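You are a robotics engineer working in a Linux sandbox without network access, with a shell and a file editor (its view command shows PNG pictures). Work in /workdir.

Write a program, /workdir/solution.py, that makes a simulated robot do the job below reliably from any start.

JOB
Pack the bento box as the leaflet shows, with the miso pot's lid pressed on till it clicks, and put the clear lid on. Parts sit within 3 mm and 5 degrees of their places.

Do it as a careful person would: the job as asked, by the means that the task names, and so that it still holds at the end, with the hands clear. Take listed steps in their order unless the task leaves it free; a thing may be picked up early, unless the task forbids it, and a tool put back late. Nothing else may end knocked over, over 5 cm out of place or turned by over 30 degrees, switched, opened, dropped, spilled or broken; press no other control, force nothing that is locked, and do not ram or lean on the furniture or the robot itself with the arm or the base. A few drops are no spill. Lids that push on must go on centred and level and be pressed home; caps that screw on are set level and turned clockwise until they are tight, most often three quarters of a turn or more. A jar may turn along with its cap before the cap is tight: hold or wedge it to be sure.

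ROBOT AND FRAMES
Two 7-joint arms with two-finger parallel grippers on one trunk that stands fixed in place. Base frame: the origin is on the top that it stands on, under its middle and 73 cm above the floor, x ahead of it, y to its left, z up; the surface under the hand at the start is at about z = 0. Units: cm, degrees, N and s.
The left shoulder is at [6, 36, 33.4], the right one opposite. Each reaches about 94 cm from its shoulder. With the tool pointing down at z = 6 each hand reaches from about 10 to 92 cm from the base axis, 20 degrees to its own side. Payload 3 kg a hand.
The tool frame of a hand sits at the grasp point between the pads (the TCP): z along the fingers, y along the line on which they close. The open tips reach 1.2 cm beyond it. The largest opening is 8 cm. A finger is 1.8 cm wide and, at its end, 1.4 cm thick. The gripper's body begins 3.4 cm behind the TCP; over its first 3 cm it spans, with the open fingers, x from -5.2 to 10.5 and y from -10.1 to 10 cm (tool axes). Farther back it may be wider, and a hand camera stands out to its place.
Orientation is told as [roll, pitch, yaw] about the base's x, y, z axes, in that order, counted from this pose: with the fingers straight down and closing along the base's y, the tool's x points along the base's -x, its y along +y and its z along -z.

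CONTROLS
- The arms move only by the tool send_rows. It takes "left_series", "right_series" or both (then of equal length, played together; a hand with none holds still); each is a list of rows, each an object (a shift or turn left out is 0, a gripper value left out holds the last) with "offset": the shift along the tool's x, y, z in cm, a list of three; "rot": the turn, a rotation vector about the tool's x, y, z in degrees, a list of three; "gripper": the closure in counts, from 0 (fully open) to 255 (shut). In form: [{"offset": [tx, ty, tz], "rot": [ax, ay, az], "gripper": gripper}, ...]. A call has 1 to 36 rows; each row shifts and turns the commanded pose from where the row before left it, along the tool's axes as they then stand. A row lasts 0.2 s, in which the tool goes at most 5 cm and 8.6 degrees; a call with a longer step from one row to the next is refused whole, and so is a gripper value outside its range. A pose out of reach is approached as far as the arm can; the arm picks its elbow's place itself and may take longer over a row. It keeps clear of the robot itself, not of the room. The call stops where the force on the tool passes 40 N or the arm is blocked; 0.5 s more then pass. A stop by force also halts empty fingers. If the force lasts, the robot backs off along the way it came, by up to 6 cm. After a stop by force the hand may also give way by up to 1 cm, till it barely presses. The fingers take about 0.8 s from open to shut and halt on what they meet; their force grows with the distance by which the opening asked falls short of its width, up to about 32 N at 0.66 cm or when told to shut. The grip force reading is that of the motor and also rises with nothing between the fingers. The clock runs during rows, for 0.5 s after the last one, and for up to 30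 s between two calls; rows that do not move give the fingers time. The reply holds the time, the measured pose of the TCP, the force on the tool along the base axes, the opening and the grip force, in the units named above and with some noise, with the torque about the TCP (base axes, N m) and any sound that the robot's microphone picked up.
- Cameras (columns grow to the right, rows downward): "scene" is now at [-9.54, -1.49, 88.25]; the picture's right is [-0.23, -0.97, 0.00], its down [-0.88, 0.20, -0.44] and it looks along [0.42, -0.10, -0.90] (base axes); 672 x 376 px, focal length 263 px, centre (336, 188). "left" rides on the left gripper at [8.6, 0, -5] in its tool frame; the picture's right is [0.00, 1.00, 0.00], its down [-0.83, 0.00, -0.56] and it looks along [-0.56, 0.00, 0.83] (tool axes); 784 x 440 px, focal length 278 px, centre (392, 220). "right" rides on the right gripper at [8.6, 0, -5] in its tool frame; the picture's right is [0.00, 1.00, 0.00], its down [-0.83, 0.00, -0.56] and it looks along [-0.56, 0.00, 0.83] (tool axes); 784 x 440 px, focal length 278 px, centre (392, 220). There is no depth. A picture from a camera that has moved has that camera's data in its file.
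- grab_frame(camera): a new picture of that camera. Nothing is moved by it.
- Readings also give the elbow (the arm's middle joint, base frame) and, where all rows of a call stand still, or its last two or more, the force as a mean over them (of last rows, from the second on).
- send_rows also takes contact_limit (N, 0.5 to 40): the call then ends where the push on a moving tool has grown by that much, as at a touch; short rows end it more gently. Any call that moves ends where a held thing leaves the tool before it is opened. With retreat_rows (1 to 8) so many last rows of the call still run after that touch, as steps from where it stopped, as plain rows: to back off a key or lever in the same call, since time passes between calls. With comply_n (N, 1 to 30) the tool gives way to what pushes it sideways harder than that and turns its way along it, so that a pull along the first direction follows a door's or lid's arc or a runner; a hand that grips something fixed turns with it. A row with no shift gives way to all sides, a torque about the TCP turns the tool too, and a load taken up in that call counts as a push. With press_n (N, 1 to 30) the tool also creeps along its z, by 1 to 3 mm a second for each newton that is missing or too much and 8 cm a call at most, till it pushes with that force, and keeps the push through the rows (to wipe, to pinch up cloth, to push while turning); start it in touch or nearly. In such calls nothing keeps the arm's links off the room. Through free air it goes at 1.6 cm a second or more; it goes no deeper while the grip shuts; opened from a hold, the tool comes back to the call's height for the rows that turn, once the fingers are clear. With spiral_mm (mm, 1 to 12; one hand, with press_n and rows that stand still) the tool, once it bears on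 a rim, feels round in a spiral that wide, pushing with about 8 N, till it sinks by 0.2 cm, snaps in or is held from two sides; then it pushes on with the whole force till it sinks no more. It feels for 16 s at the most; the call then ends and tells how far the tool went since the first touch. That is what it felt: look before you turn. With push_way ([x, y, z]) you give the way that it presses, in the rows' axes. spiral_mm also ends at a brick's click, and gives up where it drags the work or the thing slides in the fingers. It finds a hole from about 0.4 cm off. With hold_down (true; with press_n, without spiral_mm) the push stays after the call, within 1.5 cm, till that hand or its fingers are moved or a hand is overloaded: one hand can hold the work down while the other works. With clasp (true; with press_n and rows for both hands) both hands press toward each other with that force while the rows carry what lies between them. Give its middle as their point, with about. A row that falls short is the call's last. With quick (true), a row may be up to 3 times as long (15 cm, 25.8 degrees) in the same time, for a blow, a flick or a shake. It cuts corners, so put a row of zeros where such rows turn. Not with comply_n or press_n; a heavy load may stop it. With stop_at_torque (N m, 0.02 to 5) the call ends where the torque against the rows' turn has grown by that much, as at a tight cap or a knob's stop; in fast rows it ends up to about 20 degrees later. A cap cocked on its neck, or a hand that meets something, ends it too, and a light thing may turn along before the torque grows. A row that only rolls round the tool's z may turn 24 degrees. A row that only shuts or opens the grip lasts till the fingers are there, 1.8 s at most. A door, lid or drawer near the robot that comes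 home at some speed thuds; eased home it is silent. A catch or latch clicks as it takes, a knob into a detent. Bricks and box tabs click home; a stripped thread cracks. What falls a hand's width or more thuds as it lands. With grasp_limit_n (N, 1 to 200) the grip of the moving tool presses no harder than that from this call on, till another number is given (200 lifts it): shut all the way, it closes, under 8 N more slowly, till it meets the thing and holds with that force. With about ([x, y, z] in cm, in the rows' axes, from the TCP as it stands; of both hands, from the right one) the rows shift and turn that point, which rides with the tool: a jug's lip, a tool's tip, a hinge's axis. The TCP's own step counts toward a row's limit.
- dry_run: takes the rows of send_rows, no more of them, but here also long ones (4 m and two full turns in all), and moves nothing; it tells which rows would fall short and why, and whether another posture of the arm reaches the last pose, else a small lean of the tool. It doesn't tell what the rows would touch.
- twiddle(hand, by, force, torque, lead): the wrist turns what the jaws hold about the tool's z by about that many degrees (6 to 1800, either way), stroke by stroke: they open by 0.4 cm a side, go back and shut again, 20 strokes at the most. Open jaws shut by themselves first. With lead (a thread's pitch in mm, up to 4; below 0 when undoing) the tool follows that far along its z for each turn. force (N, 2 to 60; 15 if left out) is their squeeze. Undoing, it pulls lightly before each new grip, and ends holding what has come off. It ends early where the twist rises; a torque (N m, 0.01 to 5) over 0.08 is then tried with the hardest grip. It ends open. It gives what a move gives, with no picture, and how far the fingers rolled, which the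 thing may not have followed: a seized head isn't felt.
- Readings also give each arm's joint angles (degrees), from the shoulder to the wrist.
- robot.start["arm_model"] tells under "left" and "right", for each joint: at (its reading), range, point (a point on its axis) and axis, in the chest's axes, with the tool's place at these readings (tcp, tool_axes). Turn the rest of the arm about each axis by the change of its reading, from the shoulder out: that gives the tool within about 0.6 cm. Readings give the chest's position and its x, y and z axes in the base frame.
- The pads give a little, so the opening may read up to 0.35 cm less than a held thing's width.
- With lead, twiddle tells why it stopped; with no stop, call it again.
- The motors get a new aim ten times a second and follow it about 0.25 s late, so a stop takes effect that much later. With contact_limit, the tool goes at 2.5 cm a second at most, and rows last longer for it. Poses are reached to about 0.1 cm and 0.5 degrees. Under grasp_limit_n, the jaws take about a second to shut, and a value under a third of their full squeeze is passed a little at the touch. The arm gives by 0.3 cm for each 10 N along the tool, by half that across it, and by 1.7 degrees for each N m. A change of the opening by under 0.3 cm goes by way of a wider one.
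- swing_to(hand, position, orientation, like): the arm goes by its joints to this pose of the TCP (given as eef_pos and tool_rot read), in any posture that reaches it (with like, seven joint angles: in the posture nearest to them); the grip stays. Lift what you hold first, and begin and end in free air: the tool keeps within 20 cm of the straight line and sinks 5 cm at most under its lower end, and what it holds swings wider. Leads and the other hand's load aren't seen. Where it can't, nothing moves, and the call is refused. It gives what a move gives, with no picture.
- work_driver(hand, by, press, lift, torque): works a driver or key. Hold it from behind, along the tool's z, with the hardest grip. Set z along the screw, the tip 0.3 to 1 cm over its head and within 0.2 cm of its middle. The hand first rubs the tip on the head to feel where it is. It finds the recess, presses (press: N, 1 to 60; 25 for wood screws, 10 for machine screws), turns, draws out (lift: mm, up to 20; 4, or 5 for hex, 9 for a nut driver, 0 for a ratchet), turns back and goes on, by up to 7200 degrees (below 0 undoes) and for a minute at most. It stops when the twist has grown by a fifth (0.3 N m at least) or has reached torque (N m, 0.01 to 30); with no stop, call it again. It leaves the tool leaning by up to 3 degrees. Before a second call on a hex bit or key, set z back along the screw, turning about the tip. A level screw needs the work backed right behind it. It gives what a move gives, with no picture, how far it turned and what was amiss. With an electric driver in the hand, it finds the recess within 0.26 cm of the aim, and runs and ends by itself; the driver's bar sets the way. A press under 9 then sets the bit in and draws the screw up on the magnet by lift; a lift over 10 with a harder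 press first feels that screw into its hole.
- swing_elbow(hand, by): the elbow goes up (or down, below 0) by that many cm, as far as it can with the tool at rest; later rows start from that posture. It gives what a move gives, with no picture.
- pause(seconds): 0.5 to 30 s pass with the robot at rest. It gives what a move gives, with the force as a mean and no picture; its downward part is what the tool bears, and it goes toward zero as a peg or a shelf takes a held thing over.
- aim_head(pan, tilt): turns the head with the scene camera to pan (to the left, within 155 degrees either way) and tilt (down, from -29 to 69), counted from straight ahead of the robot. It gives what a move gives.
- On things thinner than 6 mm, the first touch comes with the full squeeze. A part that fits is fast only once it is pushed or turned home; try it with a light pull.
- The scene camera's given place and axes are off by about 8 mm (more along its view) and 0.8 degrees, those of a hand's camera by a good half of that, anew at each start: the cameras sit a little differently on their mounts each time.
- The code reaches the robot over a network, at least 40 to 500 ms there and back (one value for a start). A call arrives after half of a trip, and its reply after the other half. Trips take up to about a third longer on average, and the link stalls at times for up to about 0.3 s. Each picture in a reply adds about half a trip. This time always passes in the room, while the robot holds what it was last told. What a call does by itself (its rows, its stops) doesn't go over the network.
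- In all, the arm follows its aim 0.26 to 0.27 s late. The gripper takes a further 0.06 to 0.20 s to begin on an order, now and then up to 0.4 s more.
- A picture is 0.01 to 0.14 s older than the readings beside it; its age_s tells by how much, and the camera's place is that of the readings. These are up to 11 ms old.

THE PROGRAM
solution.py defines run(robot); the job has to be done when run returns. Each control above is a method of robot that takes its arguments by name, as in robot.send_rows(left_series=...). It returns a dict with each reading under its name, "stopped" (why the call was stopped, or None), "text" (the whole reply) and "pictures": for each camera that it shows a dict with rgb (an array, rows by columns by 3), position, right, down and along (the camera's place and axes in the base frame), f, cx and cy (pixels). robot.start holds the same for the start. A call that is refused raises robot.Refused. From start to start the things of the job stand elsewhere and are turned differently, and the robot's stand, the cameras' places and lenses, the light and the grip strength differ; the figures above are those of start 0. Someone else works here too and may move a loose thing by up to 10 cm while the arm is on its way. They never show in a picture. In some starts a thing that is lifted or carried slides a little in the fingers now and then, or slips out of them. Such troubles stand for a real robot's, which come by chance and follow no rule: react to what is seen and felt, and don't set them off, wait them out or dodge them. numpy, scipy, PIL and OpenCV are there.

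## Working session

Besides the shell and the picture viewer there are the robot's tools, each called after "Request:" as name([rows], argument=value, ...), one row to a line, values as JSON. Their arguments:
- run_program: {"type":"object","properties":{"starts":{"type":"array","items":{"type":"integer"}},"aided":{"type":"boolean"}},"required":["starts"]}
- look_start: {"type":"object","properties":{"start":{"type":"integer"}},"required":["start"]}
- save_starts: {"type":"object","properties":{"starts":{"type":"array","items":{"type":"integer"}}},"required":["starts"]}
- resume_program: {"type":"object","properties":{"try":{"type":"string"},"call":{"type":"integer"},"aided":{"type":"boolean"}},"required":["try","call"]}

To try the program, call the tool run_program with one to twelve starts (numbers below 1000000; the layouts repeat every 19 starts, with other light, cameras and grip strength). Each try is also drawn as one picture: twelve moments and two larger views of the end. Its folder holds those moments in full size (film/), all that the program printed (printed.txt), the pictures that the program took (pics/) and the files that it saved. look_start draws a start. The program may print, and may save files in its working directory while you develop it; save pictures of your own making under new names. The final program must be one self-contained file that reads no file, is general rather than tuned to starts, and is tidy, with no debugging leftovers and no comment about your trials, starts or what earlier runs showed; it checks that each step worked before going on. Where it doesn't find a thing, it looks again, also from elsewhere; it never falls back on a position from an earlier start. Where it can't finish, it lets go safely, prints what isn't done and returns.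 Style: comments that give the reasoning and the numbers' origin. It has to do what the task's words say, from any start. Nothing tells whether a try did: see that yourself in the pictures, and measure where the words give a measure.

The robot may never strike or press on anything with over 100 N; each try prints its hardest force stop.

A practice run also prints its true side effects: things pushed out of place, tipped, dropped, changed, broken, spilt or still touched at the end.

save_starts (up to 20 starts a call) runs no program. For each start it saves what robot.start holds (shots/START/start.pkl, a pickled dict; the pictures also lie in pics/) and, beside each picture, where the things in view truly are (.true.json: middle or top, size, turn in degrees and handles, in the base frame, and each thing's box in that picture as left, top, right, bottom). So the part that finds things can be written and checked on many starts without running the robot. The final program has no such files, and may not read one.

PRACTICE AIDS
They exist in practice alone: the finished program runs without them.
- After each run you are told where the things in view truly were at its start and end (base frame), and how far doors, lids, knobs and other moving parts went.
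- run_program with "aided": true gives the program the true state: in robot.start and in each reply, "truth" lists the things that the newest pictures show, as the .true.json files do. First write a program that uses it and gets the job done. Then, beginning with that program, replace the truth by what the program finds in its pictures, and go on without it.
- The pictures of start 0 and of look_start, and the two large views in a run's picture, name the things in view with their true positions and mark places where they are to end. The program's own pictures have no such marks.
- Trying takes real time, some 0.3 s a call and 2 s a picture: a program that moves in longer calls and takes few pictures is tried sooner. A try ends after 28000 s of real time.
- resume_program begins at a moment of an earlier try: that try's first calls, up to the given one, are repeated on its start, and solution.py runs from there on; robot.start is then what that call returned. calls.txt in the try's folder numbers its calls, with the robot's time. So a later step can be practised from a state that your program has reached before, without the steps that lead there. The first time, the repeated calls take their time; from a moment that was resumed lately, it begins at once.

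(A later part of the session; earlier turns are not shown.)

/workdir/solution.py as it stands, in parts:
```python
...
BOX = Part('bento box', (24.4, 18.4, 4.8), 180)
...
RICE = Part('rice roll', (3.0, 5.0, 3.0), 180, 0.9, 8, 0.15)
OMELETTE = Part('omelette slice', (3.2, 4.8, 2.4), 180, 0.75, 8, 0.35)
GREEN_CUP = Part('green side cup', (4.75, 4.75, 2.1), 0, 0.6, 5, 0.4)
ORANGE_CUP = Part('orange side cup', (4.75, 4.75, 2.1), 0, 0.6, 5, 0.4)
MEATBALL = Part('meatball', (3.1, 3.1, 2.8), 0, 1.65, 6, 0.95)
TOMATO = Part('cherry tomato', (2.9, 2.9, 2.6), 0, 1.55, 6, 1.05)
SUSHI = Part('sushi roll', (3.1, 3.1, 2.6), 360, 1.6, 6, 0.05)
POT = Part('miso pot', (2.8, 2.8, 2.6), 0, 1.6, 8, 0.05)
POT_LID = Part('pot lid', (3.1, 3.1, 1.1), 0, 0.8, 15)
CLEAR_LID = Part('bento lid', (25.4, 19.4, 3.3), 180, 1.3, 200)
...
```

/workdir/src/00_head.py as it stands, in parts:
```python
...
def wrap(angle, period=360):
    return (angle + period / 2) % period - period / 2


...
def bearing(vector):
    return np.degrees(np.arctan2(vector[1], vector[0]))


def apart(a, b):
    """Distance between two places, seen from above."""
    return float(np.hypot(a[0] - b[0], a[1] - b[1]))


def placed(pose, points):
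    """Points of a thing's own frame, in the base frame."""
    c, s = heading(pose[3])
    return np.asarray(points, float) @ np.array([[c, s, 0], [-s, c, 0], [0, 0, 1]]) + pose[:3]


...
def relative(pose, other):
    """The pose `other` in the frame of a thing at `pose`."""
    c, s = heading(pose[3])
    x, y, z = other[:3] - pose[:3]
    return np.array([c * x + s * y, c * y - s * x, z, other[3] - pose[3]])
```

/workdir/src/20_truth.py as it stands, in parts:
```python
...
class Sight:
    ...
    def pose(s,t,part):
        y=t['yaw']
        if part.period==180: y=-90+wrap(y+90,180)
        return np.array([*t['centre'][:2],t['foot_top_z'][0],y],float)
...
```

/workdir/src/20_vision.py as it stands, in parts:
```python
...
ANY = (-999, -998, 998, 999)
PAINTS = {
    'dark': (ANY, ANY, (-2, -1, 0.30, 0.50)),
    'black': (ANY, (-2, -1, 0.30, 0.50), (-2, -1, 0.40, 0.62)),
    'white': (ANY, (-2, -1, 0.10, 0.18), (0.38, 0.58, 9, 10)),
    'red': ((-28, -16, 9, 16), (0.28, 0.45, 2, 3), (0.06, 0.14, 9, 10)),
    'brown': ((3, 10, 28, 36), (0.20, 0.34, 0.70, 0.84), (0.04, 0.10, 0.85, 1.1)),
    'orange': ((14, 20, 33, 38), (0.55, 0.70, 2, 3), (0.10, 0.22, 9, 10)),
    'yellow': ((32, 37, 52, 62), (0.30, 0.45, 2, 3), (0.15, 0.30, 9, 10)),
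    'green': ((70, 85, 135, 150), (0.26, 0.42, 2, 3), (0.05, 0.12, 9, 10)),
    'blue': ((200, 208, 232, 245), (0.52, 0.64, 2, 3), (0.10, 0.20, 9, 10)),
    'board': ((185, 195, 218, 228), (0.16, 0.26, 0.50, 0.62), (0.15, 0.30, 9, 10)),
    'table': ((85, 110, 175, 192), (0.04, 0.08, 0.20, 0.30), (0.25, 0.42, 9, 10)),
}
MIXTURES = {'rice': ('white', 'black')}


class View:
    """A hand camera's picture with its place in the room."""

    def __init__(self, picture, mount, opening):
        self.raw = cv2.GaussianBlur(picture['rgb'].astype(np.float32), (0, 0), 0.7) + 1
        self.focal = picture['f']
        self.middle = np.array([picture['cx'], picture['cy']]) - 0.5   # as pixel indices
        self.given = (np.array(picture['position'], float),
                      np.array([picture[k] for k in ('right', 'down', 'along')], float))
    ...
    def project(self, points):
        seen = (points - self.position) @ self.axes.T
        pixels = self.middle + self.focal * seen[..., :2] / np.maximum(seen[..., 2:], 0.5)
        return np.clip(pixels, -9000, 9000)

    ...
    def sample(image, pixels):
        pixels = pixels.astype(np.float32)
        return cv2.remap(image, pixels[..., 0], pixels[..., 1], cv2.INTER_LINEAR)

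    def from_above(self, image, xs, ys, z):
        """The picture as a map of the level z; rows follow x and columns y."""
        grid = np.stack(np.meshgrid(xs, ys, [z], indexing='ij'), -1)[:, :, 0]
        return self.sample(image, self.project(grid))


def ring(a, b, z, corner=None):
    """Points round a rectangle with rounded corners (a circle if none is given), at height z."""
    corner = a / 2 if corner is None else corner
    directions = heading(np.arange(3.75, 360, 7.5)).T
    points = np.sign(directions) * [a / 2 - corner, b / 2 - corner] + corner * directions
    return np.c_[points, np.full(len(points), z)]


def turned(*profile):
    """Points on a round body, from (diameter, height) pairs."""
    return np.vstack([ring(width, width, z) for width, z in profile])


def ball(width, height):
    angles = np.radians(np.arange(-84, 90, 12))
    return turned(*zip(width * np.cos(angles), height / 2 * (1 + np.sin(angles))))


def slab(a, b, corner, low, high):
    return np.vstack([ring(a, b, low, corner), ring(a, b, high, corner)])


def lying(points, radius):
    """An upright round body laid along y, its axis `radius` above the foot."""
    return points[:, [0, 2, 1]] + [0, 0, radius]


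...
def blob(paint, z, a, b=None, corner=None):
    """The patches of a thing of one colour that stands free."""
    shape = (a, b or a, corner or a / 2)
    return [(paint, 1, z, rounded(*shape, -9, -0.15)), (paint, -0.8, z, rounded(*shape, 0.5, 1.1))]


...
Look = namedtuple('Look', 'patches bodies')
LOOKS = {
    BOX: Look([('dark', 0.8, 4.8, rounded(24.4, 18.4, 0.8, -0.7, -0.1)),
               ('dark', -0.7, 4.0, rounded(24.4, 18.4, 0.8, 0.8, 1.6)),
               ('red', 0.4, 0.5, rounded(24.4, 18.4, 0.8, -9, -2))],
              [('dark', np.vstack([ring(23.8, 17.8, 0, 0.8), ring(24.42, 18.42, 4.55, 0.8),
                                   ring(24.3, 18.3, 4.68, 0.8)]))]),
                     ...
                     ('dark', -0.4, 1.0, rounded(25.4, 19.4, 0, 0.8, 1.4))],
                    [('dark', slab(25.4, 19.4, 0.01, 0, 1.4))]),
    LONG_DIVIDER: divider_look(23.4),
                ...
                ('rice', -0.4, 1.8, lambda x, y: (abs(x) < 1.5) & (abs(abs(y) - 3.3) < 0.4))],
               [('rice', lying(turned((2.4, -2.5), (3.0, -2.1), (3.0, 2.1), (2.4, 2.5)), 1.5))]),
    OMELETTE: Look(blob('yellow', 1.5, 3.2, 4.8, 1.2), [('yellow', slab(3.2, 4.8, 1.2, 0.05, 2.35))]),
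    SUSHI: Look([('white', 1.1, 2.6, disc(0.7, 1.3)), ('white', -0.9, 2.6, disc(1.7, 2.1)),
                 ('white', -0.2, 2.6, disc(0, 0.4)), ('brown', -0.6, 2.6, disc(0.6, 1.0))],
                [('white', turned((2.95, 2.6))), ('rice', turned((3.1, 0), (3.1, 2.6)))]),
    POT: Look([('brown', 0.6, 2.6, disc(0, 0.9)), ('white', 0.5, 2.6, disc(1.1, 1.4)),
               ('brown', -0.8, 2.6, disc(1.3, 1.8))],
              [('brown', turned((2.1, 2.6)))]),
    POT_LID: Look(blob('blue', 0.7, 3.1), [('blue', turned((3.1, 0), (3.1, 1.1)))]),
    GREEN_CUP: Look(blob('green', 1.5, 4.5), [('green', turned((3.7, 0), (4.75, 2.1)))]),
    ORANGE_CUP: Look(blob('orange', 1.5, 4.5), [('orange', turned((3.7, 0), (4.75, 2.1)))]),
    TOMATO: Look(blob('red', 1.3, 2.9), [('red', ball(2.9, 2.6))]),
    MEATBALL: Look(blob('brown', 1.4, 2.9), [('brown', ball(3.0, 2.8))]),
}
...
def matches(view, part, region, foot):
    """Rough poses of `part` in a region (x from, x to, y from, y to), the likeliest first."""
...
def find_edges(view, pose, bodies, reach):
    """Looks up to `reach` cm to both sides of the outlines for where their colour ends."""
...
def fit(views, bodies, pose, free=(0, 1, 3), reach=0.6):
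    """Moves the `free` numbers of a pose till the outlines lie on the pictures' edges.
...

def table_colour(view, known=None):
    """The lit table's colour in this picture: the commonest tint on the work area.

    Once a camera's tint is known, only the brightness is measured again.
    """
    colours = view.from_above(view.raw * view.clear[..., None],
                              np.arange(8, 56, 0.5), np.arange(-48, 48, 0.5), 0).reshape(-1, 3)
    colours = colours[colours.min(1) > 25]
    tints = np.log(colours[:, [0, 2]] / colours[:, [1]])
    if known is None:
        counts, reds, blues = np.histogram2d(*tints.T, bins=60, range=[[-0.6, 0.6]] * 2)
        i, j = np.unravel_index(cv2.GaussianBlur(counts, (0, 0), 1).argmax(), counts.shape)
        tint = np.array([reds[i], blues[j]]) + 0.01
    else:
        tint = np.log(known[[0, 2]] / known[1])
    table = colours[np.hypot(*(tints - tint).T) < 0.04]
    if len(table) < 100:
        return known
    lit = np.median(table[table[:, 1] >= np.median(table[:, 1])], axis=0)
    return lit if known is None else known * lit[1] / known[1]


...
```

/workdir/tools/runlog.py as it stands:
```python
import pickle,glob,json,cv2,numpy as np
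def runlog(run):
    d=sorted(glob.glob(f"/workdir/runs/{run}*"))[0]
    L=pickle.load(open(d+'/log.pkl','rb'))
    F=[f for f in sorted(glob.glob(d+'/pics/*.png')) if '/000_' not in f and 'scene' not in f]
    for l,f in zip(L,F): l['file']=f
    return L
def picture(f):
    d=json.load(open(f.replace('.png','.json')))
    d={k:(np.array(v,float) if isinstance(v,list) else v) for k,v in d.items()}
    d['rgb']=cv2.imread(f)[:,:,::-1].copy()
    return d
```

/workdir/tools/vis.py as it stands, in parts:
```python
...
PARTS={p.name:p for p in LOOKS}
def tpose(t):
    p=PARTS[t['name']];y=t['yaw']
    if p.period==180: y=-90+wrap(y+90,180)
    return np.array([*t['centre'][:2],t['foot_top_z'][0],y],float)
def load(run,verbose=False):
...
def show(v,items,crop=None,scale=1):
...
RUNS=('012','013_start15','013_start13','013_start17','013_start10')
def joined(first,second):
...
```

View /workdir/view/a.png

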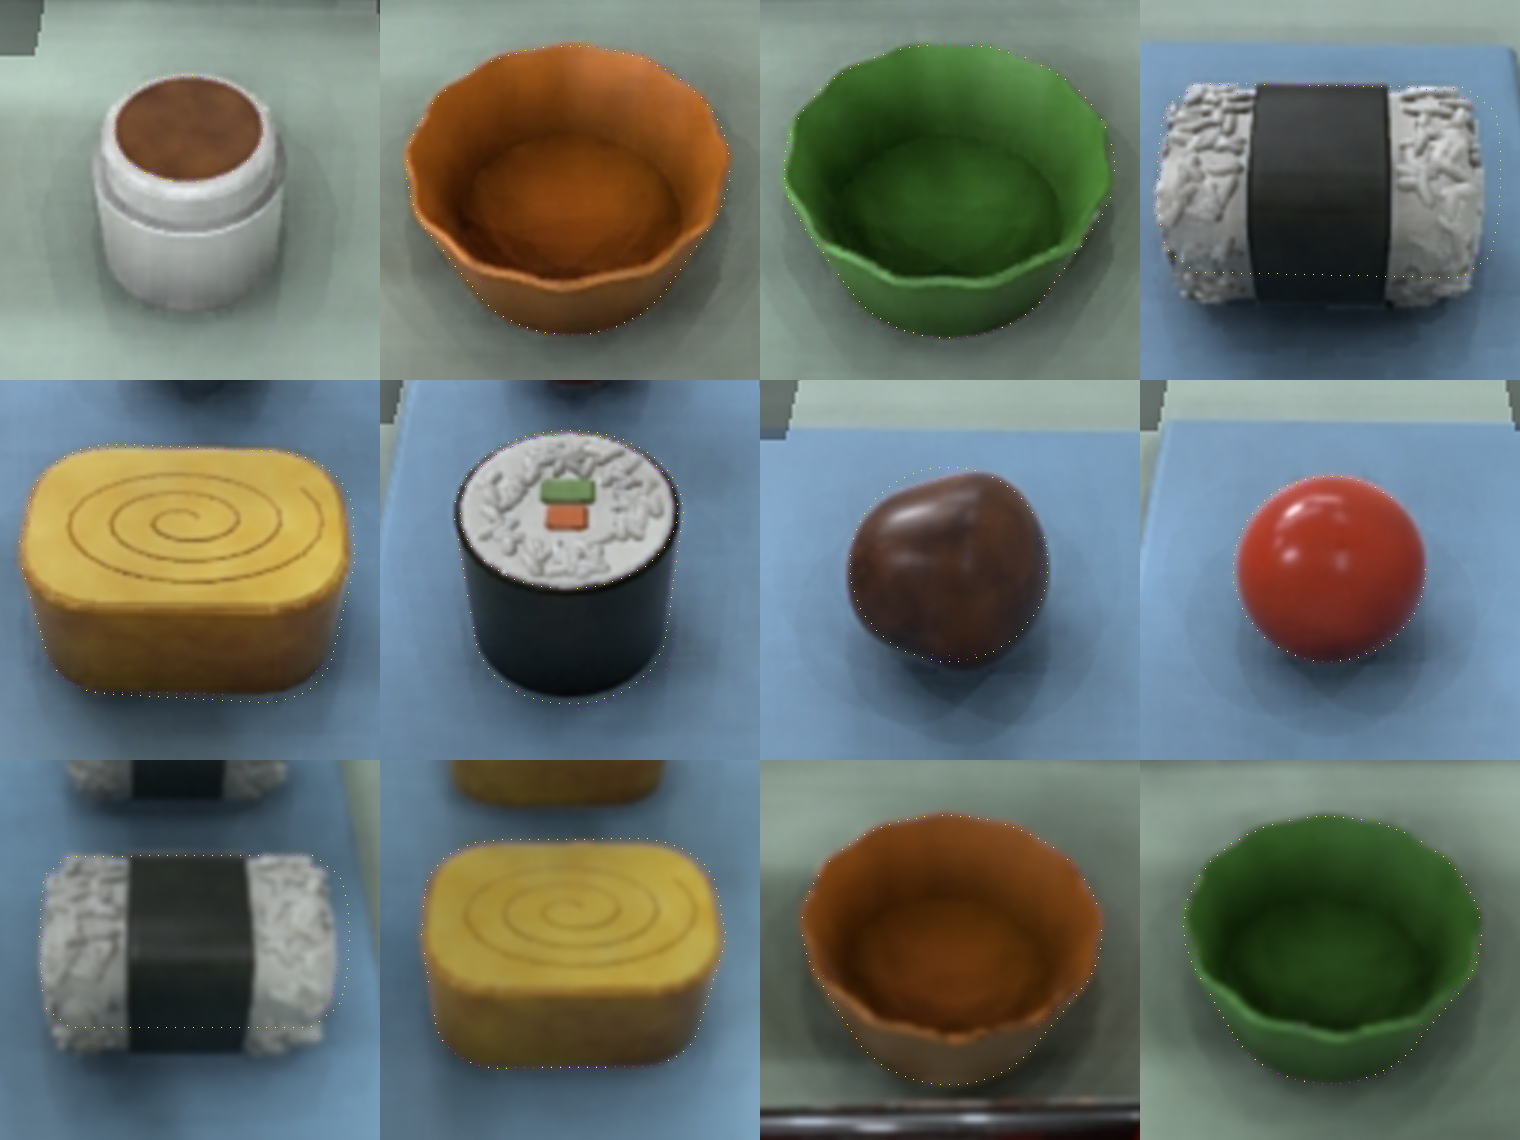

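```bash
cd /workdir && cat > /tmp/t.py <<'E'
exec(open('/workdir/tools/vis.py').read())
def loaf(*prof): return lying(np.vstack([ring(w,h,y,c) for w,h,c,y in prof]),1.5)
SH={RICE:(lambda s:[('rice',loaf((s[0]-s[4],s[1]-s[4],s[2],-s[3]),(s[0],s[1],s[2],-s[5]),(s[0],s[1],s[2],s[5]),(s[0]-s[4],s[1]-s[4],s[2],s[3]))),('black',loaf((s[6],s[7],s[8],-s[9]),(s[6],s[7],s[8],s[9])))],[3,3,1,2.5,.6,2.1,3,3,1,1]),
 OMELETTE:(lambda s:[('yellow',slab(s[0],s[1],s[2],s[3],s[4]))],[3.15,4.75,1.2,.1,2.3]),
 SUSHI:(lambda s:[('white',turned((s[0],s[1]))),('rice',turned((s[2],s[3]),(s[2],s[4])))],[2.9,2.5,3.05,0.05,2.5]),
 POT:(lambda s:[('brown',turned((s[0],s[1])))],[2.1,2.6]),
 GREEN_CUP:(lambda s:[('green',turned((s[0],0),(s[1],s[2])))],[3.7,4.7,2.05]),
 ORANGE_CUP:(lambda s:[('orange',turned((s[0],0),(s[1],s[2])))],[3.7,4.7,2.05]),
 POT_LID:(lambda s:[('blue',turned((s[0],s[1]),(s[0],s[2])))],[3.1,0,1.1]),
 TOMATO:(lambda s:[('red',ball(s[0],s[1])+[0,0,s[2]])],[2.85,2.6,0]),
 MEATBALL:(lambda s:[('brown',ball(s[0],s[1])+[0,0,s[2]])],[3,2.8,0]),
 CLEAR_LID:(lambda s:[('dark',slab(s[0],s[1],.01,0,s[2]))],[25.4,19.4,1.4]),
}
sets=[joined('014_start15','013_start15'),joined('014_start3','012')]
for part,(make,s0) in SH.items():
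    inst=[]
    for L in sets:
        wide=[l for l in L if l['tag'] in('survey','calib')]
        T={tuple(tpose(t)) for l in wide for t in l['truth'] if t['name']==part.name}
        if part is POT_LID: T=[matches(wide[0]['view'],part,(30,55,-30,0),0)[0][1]]
        for t in T:
            t=np.array(t);V=[w['view'] for w in wide if apart(w['view'].position,t)<1.2*w['view'].position[2]]
            H=[l['view'] for l in L if l['tag'].startswith('hover') and apart(l['at'],t)<(9 if part is not POT_LID else 12) and (part is POT_LID or any(u['name']==part.name and apart(u['centre'],t)<.1 for u in l['truth'])) and not (part is POT_LID and L is sets[1] and 0)][:4]
            inst.append([V+H,t,t.copy()])
    s=np.array(s0,float);n=len(s);fr=[0,1,3] if part.period==180 else [0,1]
    for it in range(3):
        E=[]
        for k,(V,p,_) in enumerate(inst):
            if it==0: p=inst[k][1]=fit(V,make(s),p,fr,.4)[0]
            for v in V:
                for j,b in enumerate(make(s)):
                    e=find_edges(v,p,[b],.3 if it==0 else .18)
                    if len(e.pixels)>5: E.append((k,v,j,e.pixels,e.normals))
        def res(x):
            B=make(x[:n]);R=[]
            for k,v,j,px,nn in E:
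                p=inst[k][1].copy();p[fr]+=x[n+k*len(fr):][:len(fr)]
                R.append((v.project(placed(p,B[j][1]))@nn.T).max(0)-(px*nn).sum(1))
            return np.concatenate(R+[(x[:n]-s0)*1])
        r=least_squares(res,np.r_[s,np.zeros(len(inst)*len(fr))],loss='cauchy',f_scale=.6,max_nfev=10);s=r.x[:n]
        for k in range(len(inst)): inst[k][1][fr]+=r.x[n+k*len(fr):][:len(fr)]
    print(part.name,s,'med %.2f'%np.median(abs(r.fun)),' '.join(str((i[1]-i[2])[fr]) for i in inst))
E
time python3 /tmp/t.py
```

```text
rice roll [2.81 2.74 0.61 2.34 0.76 2.06 2.87 2.88 0.76 0.98] med 0.46 [-0.08  0.15  0.7 ] [-0.07  0.17  0.03] [-0.08  0.16  0.15] [-0.05 -0.15  0.54] [-0.12 -0.09  0.36] [-0.04 -0.06  0.87]
omelette slice [3.11 4.7  1.17 0.04 2.32] med 0.28 [-0.1   0.12  1.48] [-0.1   0.13  0.18] [-0.12 -0.13  0.41] [-0.02 -0.11  0.03]
sushi roll [2.92 2.53 3.03 0.04 2.49] med 0.32 [-0.1   0.13] [-0.1   0.14] [-0.02 -0.07] [-0.11 -0.08]
miso pot [1.99 2.58] med 0.32 [-0.13  0.16] [-0.1  -0.12]
green side cup [3.99 4.71 2.01] med 0.36 [-0.05  0.06] [-0.08 -0.09]
orange side cup [3.72 4.69 2.  ] med 0.47 [-0.05  0.14] [-0.05 -0.16]
pot lid [ 3.06 -0.03  0.98] med 0.20 [-0.06  0.05] [0.01 0.06]
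cherry tomato [ 2.82  2.71 -0.17] med 0.26 [-0.09  0.15] [-0.13 -0.1 ]
meatball [3.01 2.25 0.37] med 0.58 [-0.09  0.19] [-0.08 -0.07]
bento lid [25.35 19.33  1.27] med 0.12 [-0.08  0.15  0.62] [-0.12 -0.06 -0.18]
real	0m16.148s
user	0m21.305s
sys	0m1.677s
```

```bash
cd /workdir && cat > /tmp/t.py <<'E'
exec(open('/workdir/tools/vis.py').read())
S={}
def add(n,v,P):
    px=v.project(np.array([P],float))[None]
    if v.sample(v.clear,px)[0,0]<1: return
    c=v.sample(v.rgb,px)[0,0];h=v.sample(v.hsv,px)[0,0];S.setdefault(n,[]).append([*h,(c[1]-c[0])/c.max(),(c[1]-c[2])/c.max()])
for r in RUNS:
  for l in load(r):
    v=l['view']
    if l['tag'] in('grip','carry'): continue
    for t in l['truth']:
        p=tpose(t);n=t['name']
        if apart(v.position,p)>(v.position[2]-3)*.9: continue
        A=lambda m,*q:add(m,v,placed(p,q));s=np.sign(relative(p,np.append(v.position,0))[0])
        if n=='rice roll':
            A('nori',0,0,2.9);[A('rice',x,y,2.9) for x in(-.5,.5) for y in(-1.6,1.6)]
            if p[2]>.7: A('board sh',1.9*s,0,0);A('board',2.8*s,0,0)
        if n=='sushi roll': [A('sushi',x,y,2.5) for x in(-.8,.8) for y in(-.7,.7)];A('fill+',.28,0,2.55);A('fill-',-.28,0,2.55)
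        if n=='miso pot': A('miso',0,0,2.58);A('pot',1.2*s,0,2.45)
        if 'cup' in n: [A(n,x,y,1.6) for x,y in((2,0),(-2,0),(0,2),(0,-2))];A(n,0,0,.2)
        if 'cup' in n and p[2]<.2: A('table sh',2.9*s,0,0);A('table',4.5*s,0,0)
        if n in('meatball','cherry tomato'): [A(n,x,y,1.4) for x in(-.7,.7) for y in(-.7,.7)]
        if n=='omelette slice': A(n,0,0,2.3);A(n,1.55*s,0,1)
        if 'divider' in n and p[2]>.8: A('divider',7,0,3.75);A('divider',-7,0,3.75)
        if n=='long divider' and p[2]>.8: A('rack',0,1.6,0)
        if n=='bento box' and l['tag'] in('survey','calib'): [A('floor',x,y,.5) for x in(-6,6) for y in(-4,4)]
for n,s in S.items():
    q=np.percentile(s,[5,50,95],axis=0);print('%-15s'%n,'%3d'%len(s),'H',q[:,0].round(),'S',q[:,1],'V',q[:,2],'g-r',q[:,3],'g-b',q[:,4])
E
time python3 /tmp/t.py
```

```text
floor           192 H [-5.  1.  3.] S [0.24 0.6  0.7 ] V [0.55 0.73 1.02] g-r [-0.67 -0.59 -0.24] g-b [-0.03  0.01  0.03]
divider          65 H [-1.  3. 12.] S [0.35 0.58 0.73] V [0.48 0.66 0.83] g-r [-0.66 -0.54 -0.34] g-b [-0.01  0.02  0.07]
rack             11 H [10. 29. 34.] S [0.38 0.41 0.6 ] V [0.4  0.47 0.64] g-r [-0.51 -0.21 -0.17] g-b [0.09 0.2  0.23]
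miso             37 H [22. 25. 27.] S [0.31 0.56 0.61] V [0.43 0.64 0.74] g-r [-0.34 -0.33 -0.21] g-b [0.1  0.23 0.27]
pot              38 H [  7. 124. 168.] S [0.01 0.04 0.08] V [0.63 0.96 1.14] g-r [-0.04  0.02  0.07] g-b [-0.    0.02  0.05]
nori             69 H [105. 140. 181.] S [0.05 0.08 0.12] V [0.21 0.28 0.43] g-r [0.05 0.08 0.11] g-b [-0.    0.06  0.1 ]
rice            289 H [ 47. 106. 181.] S [0.01 0.02 0.04] V [0.67 0.9  1.11] g-r [-0.01  0.01  0.02] g-b [-0.    0.02  0.03]
board sh         41 H [205. 207. 209.] S [0.34 0.36 0.39] V [0.41 0.59 0.81] g-r [0.18 0.2  0.22] g-b [-0.18 -0.16 -0.14]
board            37 H [205. 207. 209.] S [0.34 0.36 0.37] V [0.55 0.7  0.91] g-r [0.18 0.2  0.21] g-b [-0.17 -0.16 -0.15]
omelette slice  121 H [ 10.  45. 171.] S [0.17 0.6  0.96] V [0.31 0.78 1.2 ] g-r [-0.8  -0.15  0.08] g-b [-0.04  0.43  0.49]
sushi           139 H [ 43. 115. 179.] S [0.01 0.02 0.03] V [0.72 0.99 1.19] g-r [-0.01  0.01  0.02] g-b [-0.    0.01  0.03]
fill+            34 H [19. 22. 24.] S [0.41 0.53 0.76] V [0.7  0.97 1.09] g-r [-0.47 -0.36 -0.24] g-b [0.14 0.18 0.29]
fill-            35 H [81. 92. 95.] S [0.18 0.36 0.47] V [0.61 0.79 0.93] g-r [0.09 0.19 0.26] g-b [0.18 0.36 0.47]
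green side cup  141 H [ 90. 105. 109.] S [0.34 0.55 0.67] V [0.33 0.55 0.76] g-r [0.22 0.4  0.46] g-b [0.29 0.55 0.64]
table sh         57 H [102. 141. 150.] S [0.08 0.1  0.12] V [0.53 0.79 0.92] g-r [0.07 0.1  0.12] g-b [0.06 0.07 0.1 ]
table            59 H [120. 144. 151.] S [0.09 0.1  0.12] V [0.6  0.91 1.03] g-r [0.09 0.1  0.12] g-b [0.05 0.06 0.09]
orange side cup 189 H [23. 28. 30.] S [0.53 0.79 0.88] V [0.43 0.73 0.97] g-r [-0.48 -0.43 -0.33] g-b [0.21 0.36 0.43]
cherry tomato    40 H [ 6.  9. 13.] S [0.6  0.76 0.93] V [0.56 0.78 1.03] g-r [-0.72 -0.65 -0.53] g-b [0.06 0.11 0.21]
meatball         52 H [12. 19. 23.] S [0.25 0.47 0.68] V [0.27 0.39 0.54] g-r [-0.42 -0.32 -0.19] g-b [0.05 0.15 0.26]
real	0m6.833s
user	0m8.193s
sys	0m0.642s
```

```bash
cd /workdir && python3 - <<'E'
s=open('src/20_vision.py').read()
a=s.index("PAINTS = {");b=s.index("class View")
s=s[:a]+'''PAINTS = {
    'dark': (ANY, ANY, (-2, -1, 0.32, 0.50)),
    'pitch': (ANY, ANY, (-2, -1, 0.13, 0.22)),
    'nori': (ANY, (-2, -1, 0.22, 0.31), (-2, -1, 0.38, 0.55)),
    'grey': (ANY, (-2, -1, 0.045, 0.08), (0.36, 0.52, 9, 10)),
    'blush': ((-55, -35, 45, 70), (-2, -1, 0.14, 0.22), (0.36, 0.52, 9, 10)),
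    'red': ((-28, -14, 9, 16), (0.26, 0.42, 2, 3), (0.06, 0.14, 9, 10)),
    'scarlet': ((0, 4, 14, 20), (0.45, 0.60, 2, 3), (0.10, 0.22, 9, 10)),
    'brown': ((4, 11, 27, 33), (0.16, 0.28, 0.68, 0.80), (0.04, 0.10, 0.80, 1.0)),
    'orange': ((15, 21, 33, 38), (0.42, 0.62, 2, 3), (0.10, 0.22, 9, 10)),
    'yellow': ((30, 36, 52, 62), (0.26, 0.40, 2, 3), (0.15, 0.30, 9, 10)),
    'green': ((60, 78, 125, 140), (0.20, 0.34, 2, 3), (0.05, 0.12, 9, 10)),
    'blue': ((200, 208, 232, 245), (0.46, 0.58, 2, 3), (0.10, 0.20, 9, 10)),
    'board': ((192, 200, 214, 222), (0.22, 0.30, 0.44, 0.52), (0.20, 0.32, 9, 10)),
    'table': ((70, 95, 165, 185), (0.04, 0.07, 0.16, 0.22), (0.35, 0.48, 9, 10)),
}
# White things turn pinkish in the light that the box's red floor throws back.
MIXTURES = {'white': ('grey', 'blush'), 'black': ('nori', 'pitch'), 'rice': ('white', 'black')}


'''+s[b:]
s=s.replace('''def lying(points, radius):
    """An upright round body laid along y, its axis `radius` above the foot."""
    return points[:, [0, 2, 1]] + [0, 0, radius]
''','''def loaf(*profile):
    """Points on a rice roll, from the (width, y) of its rounded square sections."""
    sections = [ring(width, width, y, 0.75) for width, y in profile]
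    return np.vstack(sections)[:, [0, 2, 1]] + [0, 0, 1.5]
''')
s=s.replace("[('rice', lying(turned((2.4, -2.5), (3.0, -2.1), (3.0, 2.1), (2.4, 2.5)), 1.5))]","[('rice', loaf((2.1, -2.36), (2.82, -2.06), (2.82, 2.06), (2.1, 2.36))),\n                ('black', loaf((2.88, -0.98), (2.88, 0.98)))]")
s=s.replace("slab(3.2, 4.8, 1.2, 0.05, 2.35)","slab(3.11, 4.7, 1.17, 0.04, 2.32)").replace("turned((2.95, 2.6))","turned((2.92, 2.53))").replace("turned((3.1, 0), (3.1, 2.6))","turned((3.03, 0.04), (3.03, 2.5))")
s=s.replace("turned((2.1, 2.6))","turned((2.0, 2.58))").replace("turned((3.1, 0), (3.1, 1.1))","turned((3.06, 0), (3.06, 1.0))").replace("turned((3.7, 0), (4.75, 2.1))","turned((3.9, 0), (4.7, 2.0))")
s=s.replace("Look(blob('red', 1.3, 2.9), [('red', ball(2.9, 2.6))])","Look(blob('scarlet', 1.3, 2.9), [('scarlet', ball(2.82, 2.55))])").replace("ball(3.0, 2.8)","ball(2.95, 2.7)").replace("slab(25.4, 19.4, 0.01, 0, 1.4)","slab(25.35, 19.33, 0.01, 0, 1.27)")
s=s.replace("def table_colour(",'''def filling_turn(view, pose):
    """A sushi roll's yaw: the way from its green filling to its orange one. None if unseen."""
    steps = np.arange(-0.9, 0.91, 0.05)
    offsets = np.stack(np.meshgrid(steps, steps, indexing='ij'), -1)
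    colour = view.from_above(view.rgb, pose[0] + steps, pose[1] + steps, pose[2] + 2.57)
    warmth = (colour[..., 0] - colour[..., 1]) / colour.max()
    middles = []
    for side in (-warmth, warmth):
        weight = np.maximum(side - side.max() / 2, 0)
        if side.max() < 0.06:
            return None
        middles.append(np.tensordot(weight, offsets) / weight.sum())
    return bearing(middles[1] - middles[0])


def table_colour(''')
open('src/20_vision.py','w').write(s)
E
cat > /tmp/t.py <<'E'
exec(open('/workdir/tools/vis.py').read())
S={};ims=[]
for a,b in (('014_start15','013_start15'),('014_start3','012')):
    L=joined(a,b);bias=np.array([-.09,.12,0,0] if '15' in a else [-.08,-.11,0,0])
    for k,l in enumerate(L):
        tag=l['tag'].split()[0];v=l['view']
        for t in l['truth']:
            part=PARTS[t['name']];tp=tpose(t)
            if t['tilt']>3 or part in (BOX,): continue
            if tag in('hover','grip','carry') and apart(tp,l['at'])>(1 if 'div' not in part.name else 2.5): continue
            if tag in('survey','calib','check') and apart(tp,v.position)>.6*v.position[2]: continue
            if tag=='check' and apart(tp,l['box'])>12: continue
            free=(0,1,3) if part.period==180 else (0,1)
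            p,q=fit([v],LOOKS[part].bodies,tp+[.15,-.15,0,2*('div' not in part.name)],free,.5)
            if part is SUSHI: p[3]=filling_turn(v,p) or 0
            e=relative(np.r_[(tp+bias)[:3],l['at'][3]],p);S.setdefault((part.name,tag if tag!='calib' else 'survey'),[]).append([e[0],e[1],wrap(p[3]-tp[3]) if part.period else 0,q])
    if b=='012':
        for l in [l for l in L if l['tag']=='check'][-1:]: ims.append(show(l['view'],[(PARTS[t['name']],fit([l['view']],LOOKS[PARTS[t['name']]].bodies,tpose(t),(0,1,3),.4)[0]) for t in l['truth'] if 'div' not in t['name']],(l['box'],450),3))
for k in sorted(S):
    s=np.array(S[k]);print('%-15s %-6s'%k,'%2d'%len(s),'mean',s[:,:3].mean(0),'sd',s[:,:3].std(0),'q',np.percentile(s[:,3],[0,50]))
cv2.imwrite('view/a.png',ims[0])
E
time python3 /tmp/t.py
```

```text
bento lid       lost    1 mean [-0.04 -0.23  2.  ] sd [0. 0. 0.] q [0. 0.]
bento lid       staged  1 mean [-0.12 -0.2   2.  ] sd [0. 0. 0.] q [0. 0.]
bento lid       survey  5 mean [-0.03  0.04 -0.04] sd [0.02 0.01 0.36] q [0.78 0.97]
cherry tomato   carry   1 mean [-0.46 -0.32  0.  ] sd [0. 0. 0.] q [0.26 0.26]
cherry tomato   check   4 mean [ 0.02 -0.02  0.  ] sd [0.02 0.02 0.  ] q [1. 1.]
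cherry tomato   grip    1 mean [ 0.13 -0.01  0.  ] sd [0. 0. 0.] q [0.48 0.48]
cherry tomato   hover   2 mean [-0.01  0.03  0.  ] sd [0.01 0.02 0.  ] q [0.73 0.8 ]
cherry tomato   lost    1 mean [0.02 0.09 0.  ] sd [0. 0. 0.] q [0. 0.]
cherry tomato   staged  1 mean [-0.12 -0.2   0.  ] sd [0. 0. 0.] q [0. 0.]
cherry tomato   survey  4 mean [-0.02  0.    0.  ] sd [0.01 0.02 0.  ] q [1. 1.]
green side cup  carry   2 mean [ 0.01 -0.    0.  ] sd [0.09 0.04 0.  ] q [0.56 0.64]
green side cup  check   6 mean [ 0.03 -0.02  0.  ] sd [0.04 0.01 0.  ] q [0.78 0.89]
green side cup  grip    1 mean [-0.05  0.04  0.  ] sd [0. 0. 0.] q [0.61 0.61]
green side cup  hover   2 mean [-0.02 -0.02  0.  ] sd [0.04 0.03 0.  ] q [0.93 0.96]
green side cup  lost    1 mean [ 0.01 -0.01  0.  ] sd [0. 0. 0.] q [0.98 0.98]
green side cup  staged  1 mean [-0.12 -0.2   0.  ] sd [0. 0. 0.] q [0. 0.]
green side cup  survey  8 mean [-0.05  0.04  0.  ] sd [0.11 0.13 0.  ] q [0.   0.96]
long divider    carry   2 mean [-2.28 -0.04 -0.49] sd [2.42 0.   0.45] q [0.12 0.13]
long divider    check  13 mean [ 0.06  0.08 -0.54] sd [0.37 0.12 0.75] q [0.19 0.26]
long divider    grip    1 mean [-13.39   0.17  -0.3 ] sd [0. 0. 0.] q [0.53 0.53]
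long divider    hover   2 mean [ 1.64 -0.18 -0.2 ] sd [1.71 0.16 0.3 ] q [0.48 0.67]
long divider    lost    1 mean [0.57 0.01 0.14] sd [0. 0. 0.] q [0.08 0.08]
long divider    staged  1 mean [-0.24 -1.25  4.43] sd [0. 0. 0.] q [0.32 0.32]
long divider    survey  4 mean [ 0.02 -0.05  0.1 ] sd [0.06 0.03 0.54] q [0.58 0.75]
meatball        carry   1 mean [-0.08 -0.1   0.  ] sd [0. 0. 0.] q [0.35 0.35]
meatball        check   5 mean [ 0.22 -0.13  0.  ] sd [0.14 0.07 0.  ] q [0.41 0.48]
meatball        grip    1 mean [ 0.38 -0.04  0.  ] sd [0. 0. 0.] q [0.19 0.19]
meatball        hover   2 mean [0.08 0.04 0.  ] sd [0.   0.01 0.  ] q [0.45 0.51]
meatball        lost    1 mean [0.2 0.  0. ] sd [0. 0. 0.] q [0.92 0.92]
meatball        staged  1 mean [-0.12 -0.2   0.  ] sd [0. 0. 0.] q [0. 0.]
meatball        survey  4 mean [-0.01  0.07  0.  ] sd [0.01 0.02 0.  ] q [1. 1.]
miso pot        carry   1 mean [-0.06 -0.23  0.  ] sd [0. 0. 0.] q [0. 0.]
miso pot        check   1 mean [-0. -0.  0.] sd [0. 0. 0.] q [1. 1.]
miso pot        grip    1 mean [0.02 0.   0.  ] sd [0. 0. 0.] q [1. 1.]
miso pot        hover   2 mean [-0.01  0.02  0.  ] sd [0.01 0.02 0.  ] q [1. 1.]
miso pot        lost    1 mean [-0.04 -0.23  0.  ] sd [0. 0. 0.] q [0. 0.]
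miso pot        staged  1 mean [-0.12 -0.2   0.  ] sd [0. 0. 0.] q [0. 0.]
miso pot        survey 10 mean [-0.09  0.02  0.  ] sd [0.11 0.09 0.  ] q [0. 1.]
omelette slice  carry   2 mean [-0.07  0.01 -0.46] sd [0.01 0.03 0.58] q [0.72 0.74]
omelette slice  check  17 mean [ 0.05 -0.01 -0.39] sd [0.05 0.09 1.31] q [0.   0.57]
omelette slice  grip    2 mean [-0.01 -0.03 -0.47] sd [0.02 0.   0.06] q [0.74 0.86]
omelette slice  hover   3 mean [-0.01 -0.01 -0.26] sd [0.02 0.04 0.09] q [0.85 0.97]
omelette slice  lost    2 mean [ 0.06 -0.01  0.41] sd [0.03 0.04 0.43] q [1. 1.]
omelette slice  staged  2 mean [0.04 1.01 0.37] sd [0.15 1.22 1.63] q [0.  0.4]
omelette slice  survey 14 mean [-0.01  0.03  0.54] sd [0.03 0.04 2.47] q [0.54 0.95]
orange side cup carry   2 mean [ 0.04 -0.08  0.  ] sd [0.09 0.02 0.  ] q [0.63 0.64]
orange side cup check   7 mean [-0.06 -0.03  0.  ] sd [0.06 0.03 0.  ] q [0.72 0.77]
orange side cup grip    1 mean [0.07 0.04 0.  ] sd [0. 0. 0.] q [0.44 0.44]
orange side cup hover   2 mean [ 0.   -0.01  0.  ] sd [0.   0.04 0.  ] q [0.61 0.78]
orange side cup lost    1 mean [ 0.   -0.02  0.  ] sd [0. 0. 0.] q [0.76 0.76]
orange side cup staged  1 mean [-0.12 -0.2   0.  ] sd [0. 0. 0.] q [0. 0.]
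orange side cup survey 15 mean [-0.04  0.04  0.  ] sd [0.12 0.1  0.  ] q [0.   0.92]
rice roll       carry   3 mean [-0.04 -0.05 -0.59] sd [0.02 0.05 1.13] q [0.55 0.63]
rice roll       check  29 mean [ 0.1  -0.01 -0.36] sd [0.12 0.05 2.63] q [0.27 0.58]
rice roll       grip    4 mean [-0.04 -0.01  0.71] sd [0.03 0.01 0.1 ] q [0.61 0.63]
rice roll       hover   5 mean [-0.01 -0.01 -0.4 ] sd [0.03 0.03 0.43] q [0.79 0.9 ]
rice roll       lost    3 mean [ 0.06 -0.05 -0.75] sd [0.05 0.02 0.64] q [0.76 0.89]
rice roll       staged  3 mean [-0.03 -0.14  2.51] sd [0.12 0.08 0.72] q [0. 0.]
rice roll       survey 18 mean [-0.    0.06  0.06] sd [0.03 0.04 1.09] q [0.57 0.81]
short divider   carry   1 mean [ 0.13 -0.05 -0.  ] sd [0. 0. 0.] q [0.13 0.13]
short divider   grip    1 mean [ 0.09 -0.03 -0.07] sd [0. 0. 0.] q [0.4 0.4]
short divider   hover   2 mean [ 0.39 -0.18 -0.42] sd [0.53 0.16 0.16] q [0.6  0.71]
short divider   survey  4 mean [ 0.02  0.04 -0.2 ] sd [0.02 0.05 0.26] q [0.51 0.54]
sushi roll      carry   3 mean [0.   0.04 2.44] sd [0.06 0.05 2.12] q [0.55 0.58]
sushi roll      check   5 mean [-0.03 -0.02  0.61] sd [0.03 0.01 1.35] q [0.48 0.7 ]
sushi roll      grip    3 mean [-0.01  0.03  0.64] sd [0.04 0.01 1.1 ] q [0.59 0.78]
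sushi roll      hover   6 mean [ 0.02 -0.01 -0.21] sd [0.03 0.03 1.08] q [0.86 0.86]
sushi roll      lost    2 mean [0.12 0.01 1.45] sd [0.04 0.03 1.92] q [0.92 0.92]
sushi roll      staged  2 mean [-0.05 -0.08   nan] sd [0.06 0.13  nan] q [0.   0.47]
sushi roll      survey 12 mean [0.01 0.03 0.02] sd [0.03 0.01 1.12] q [0.77 0.85]<string>:313: RuntimeWarning: invalid value encountered in divide

real	0m12.499s
user	0m13.058s
sys	0m1.711s
```

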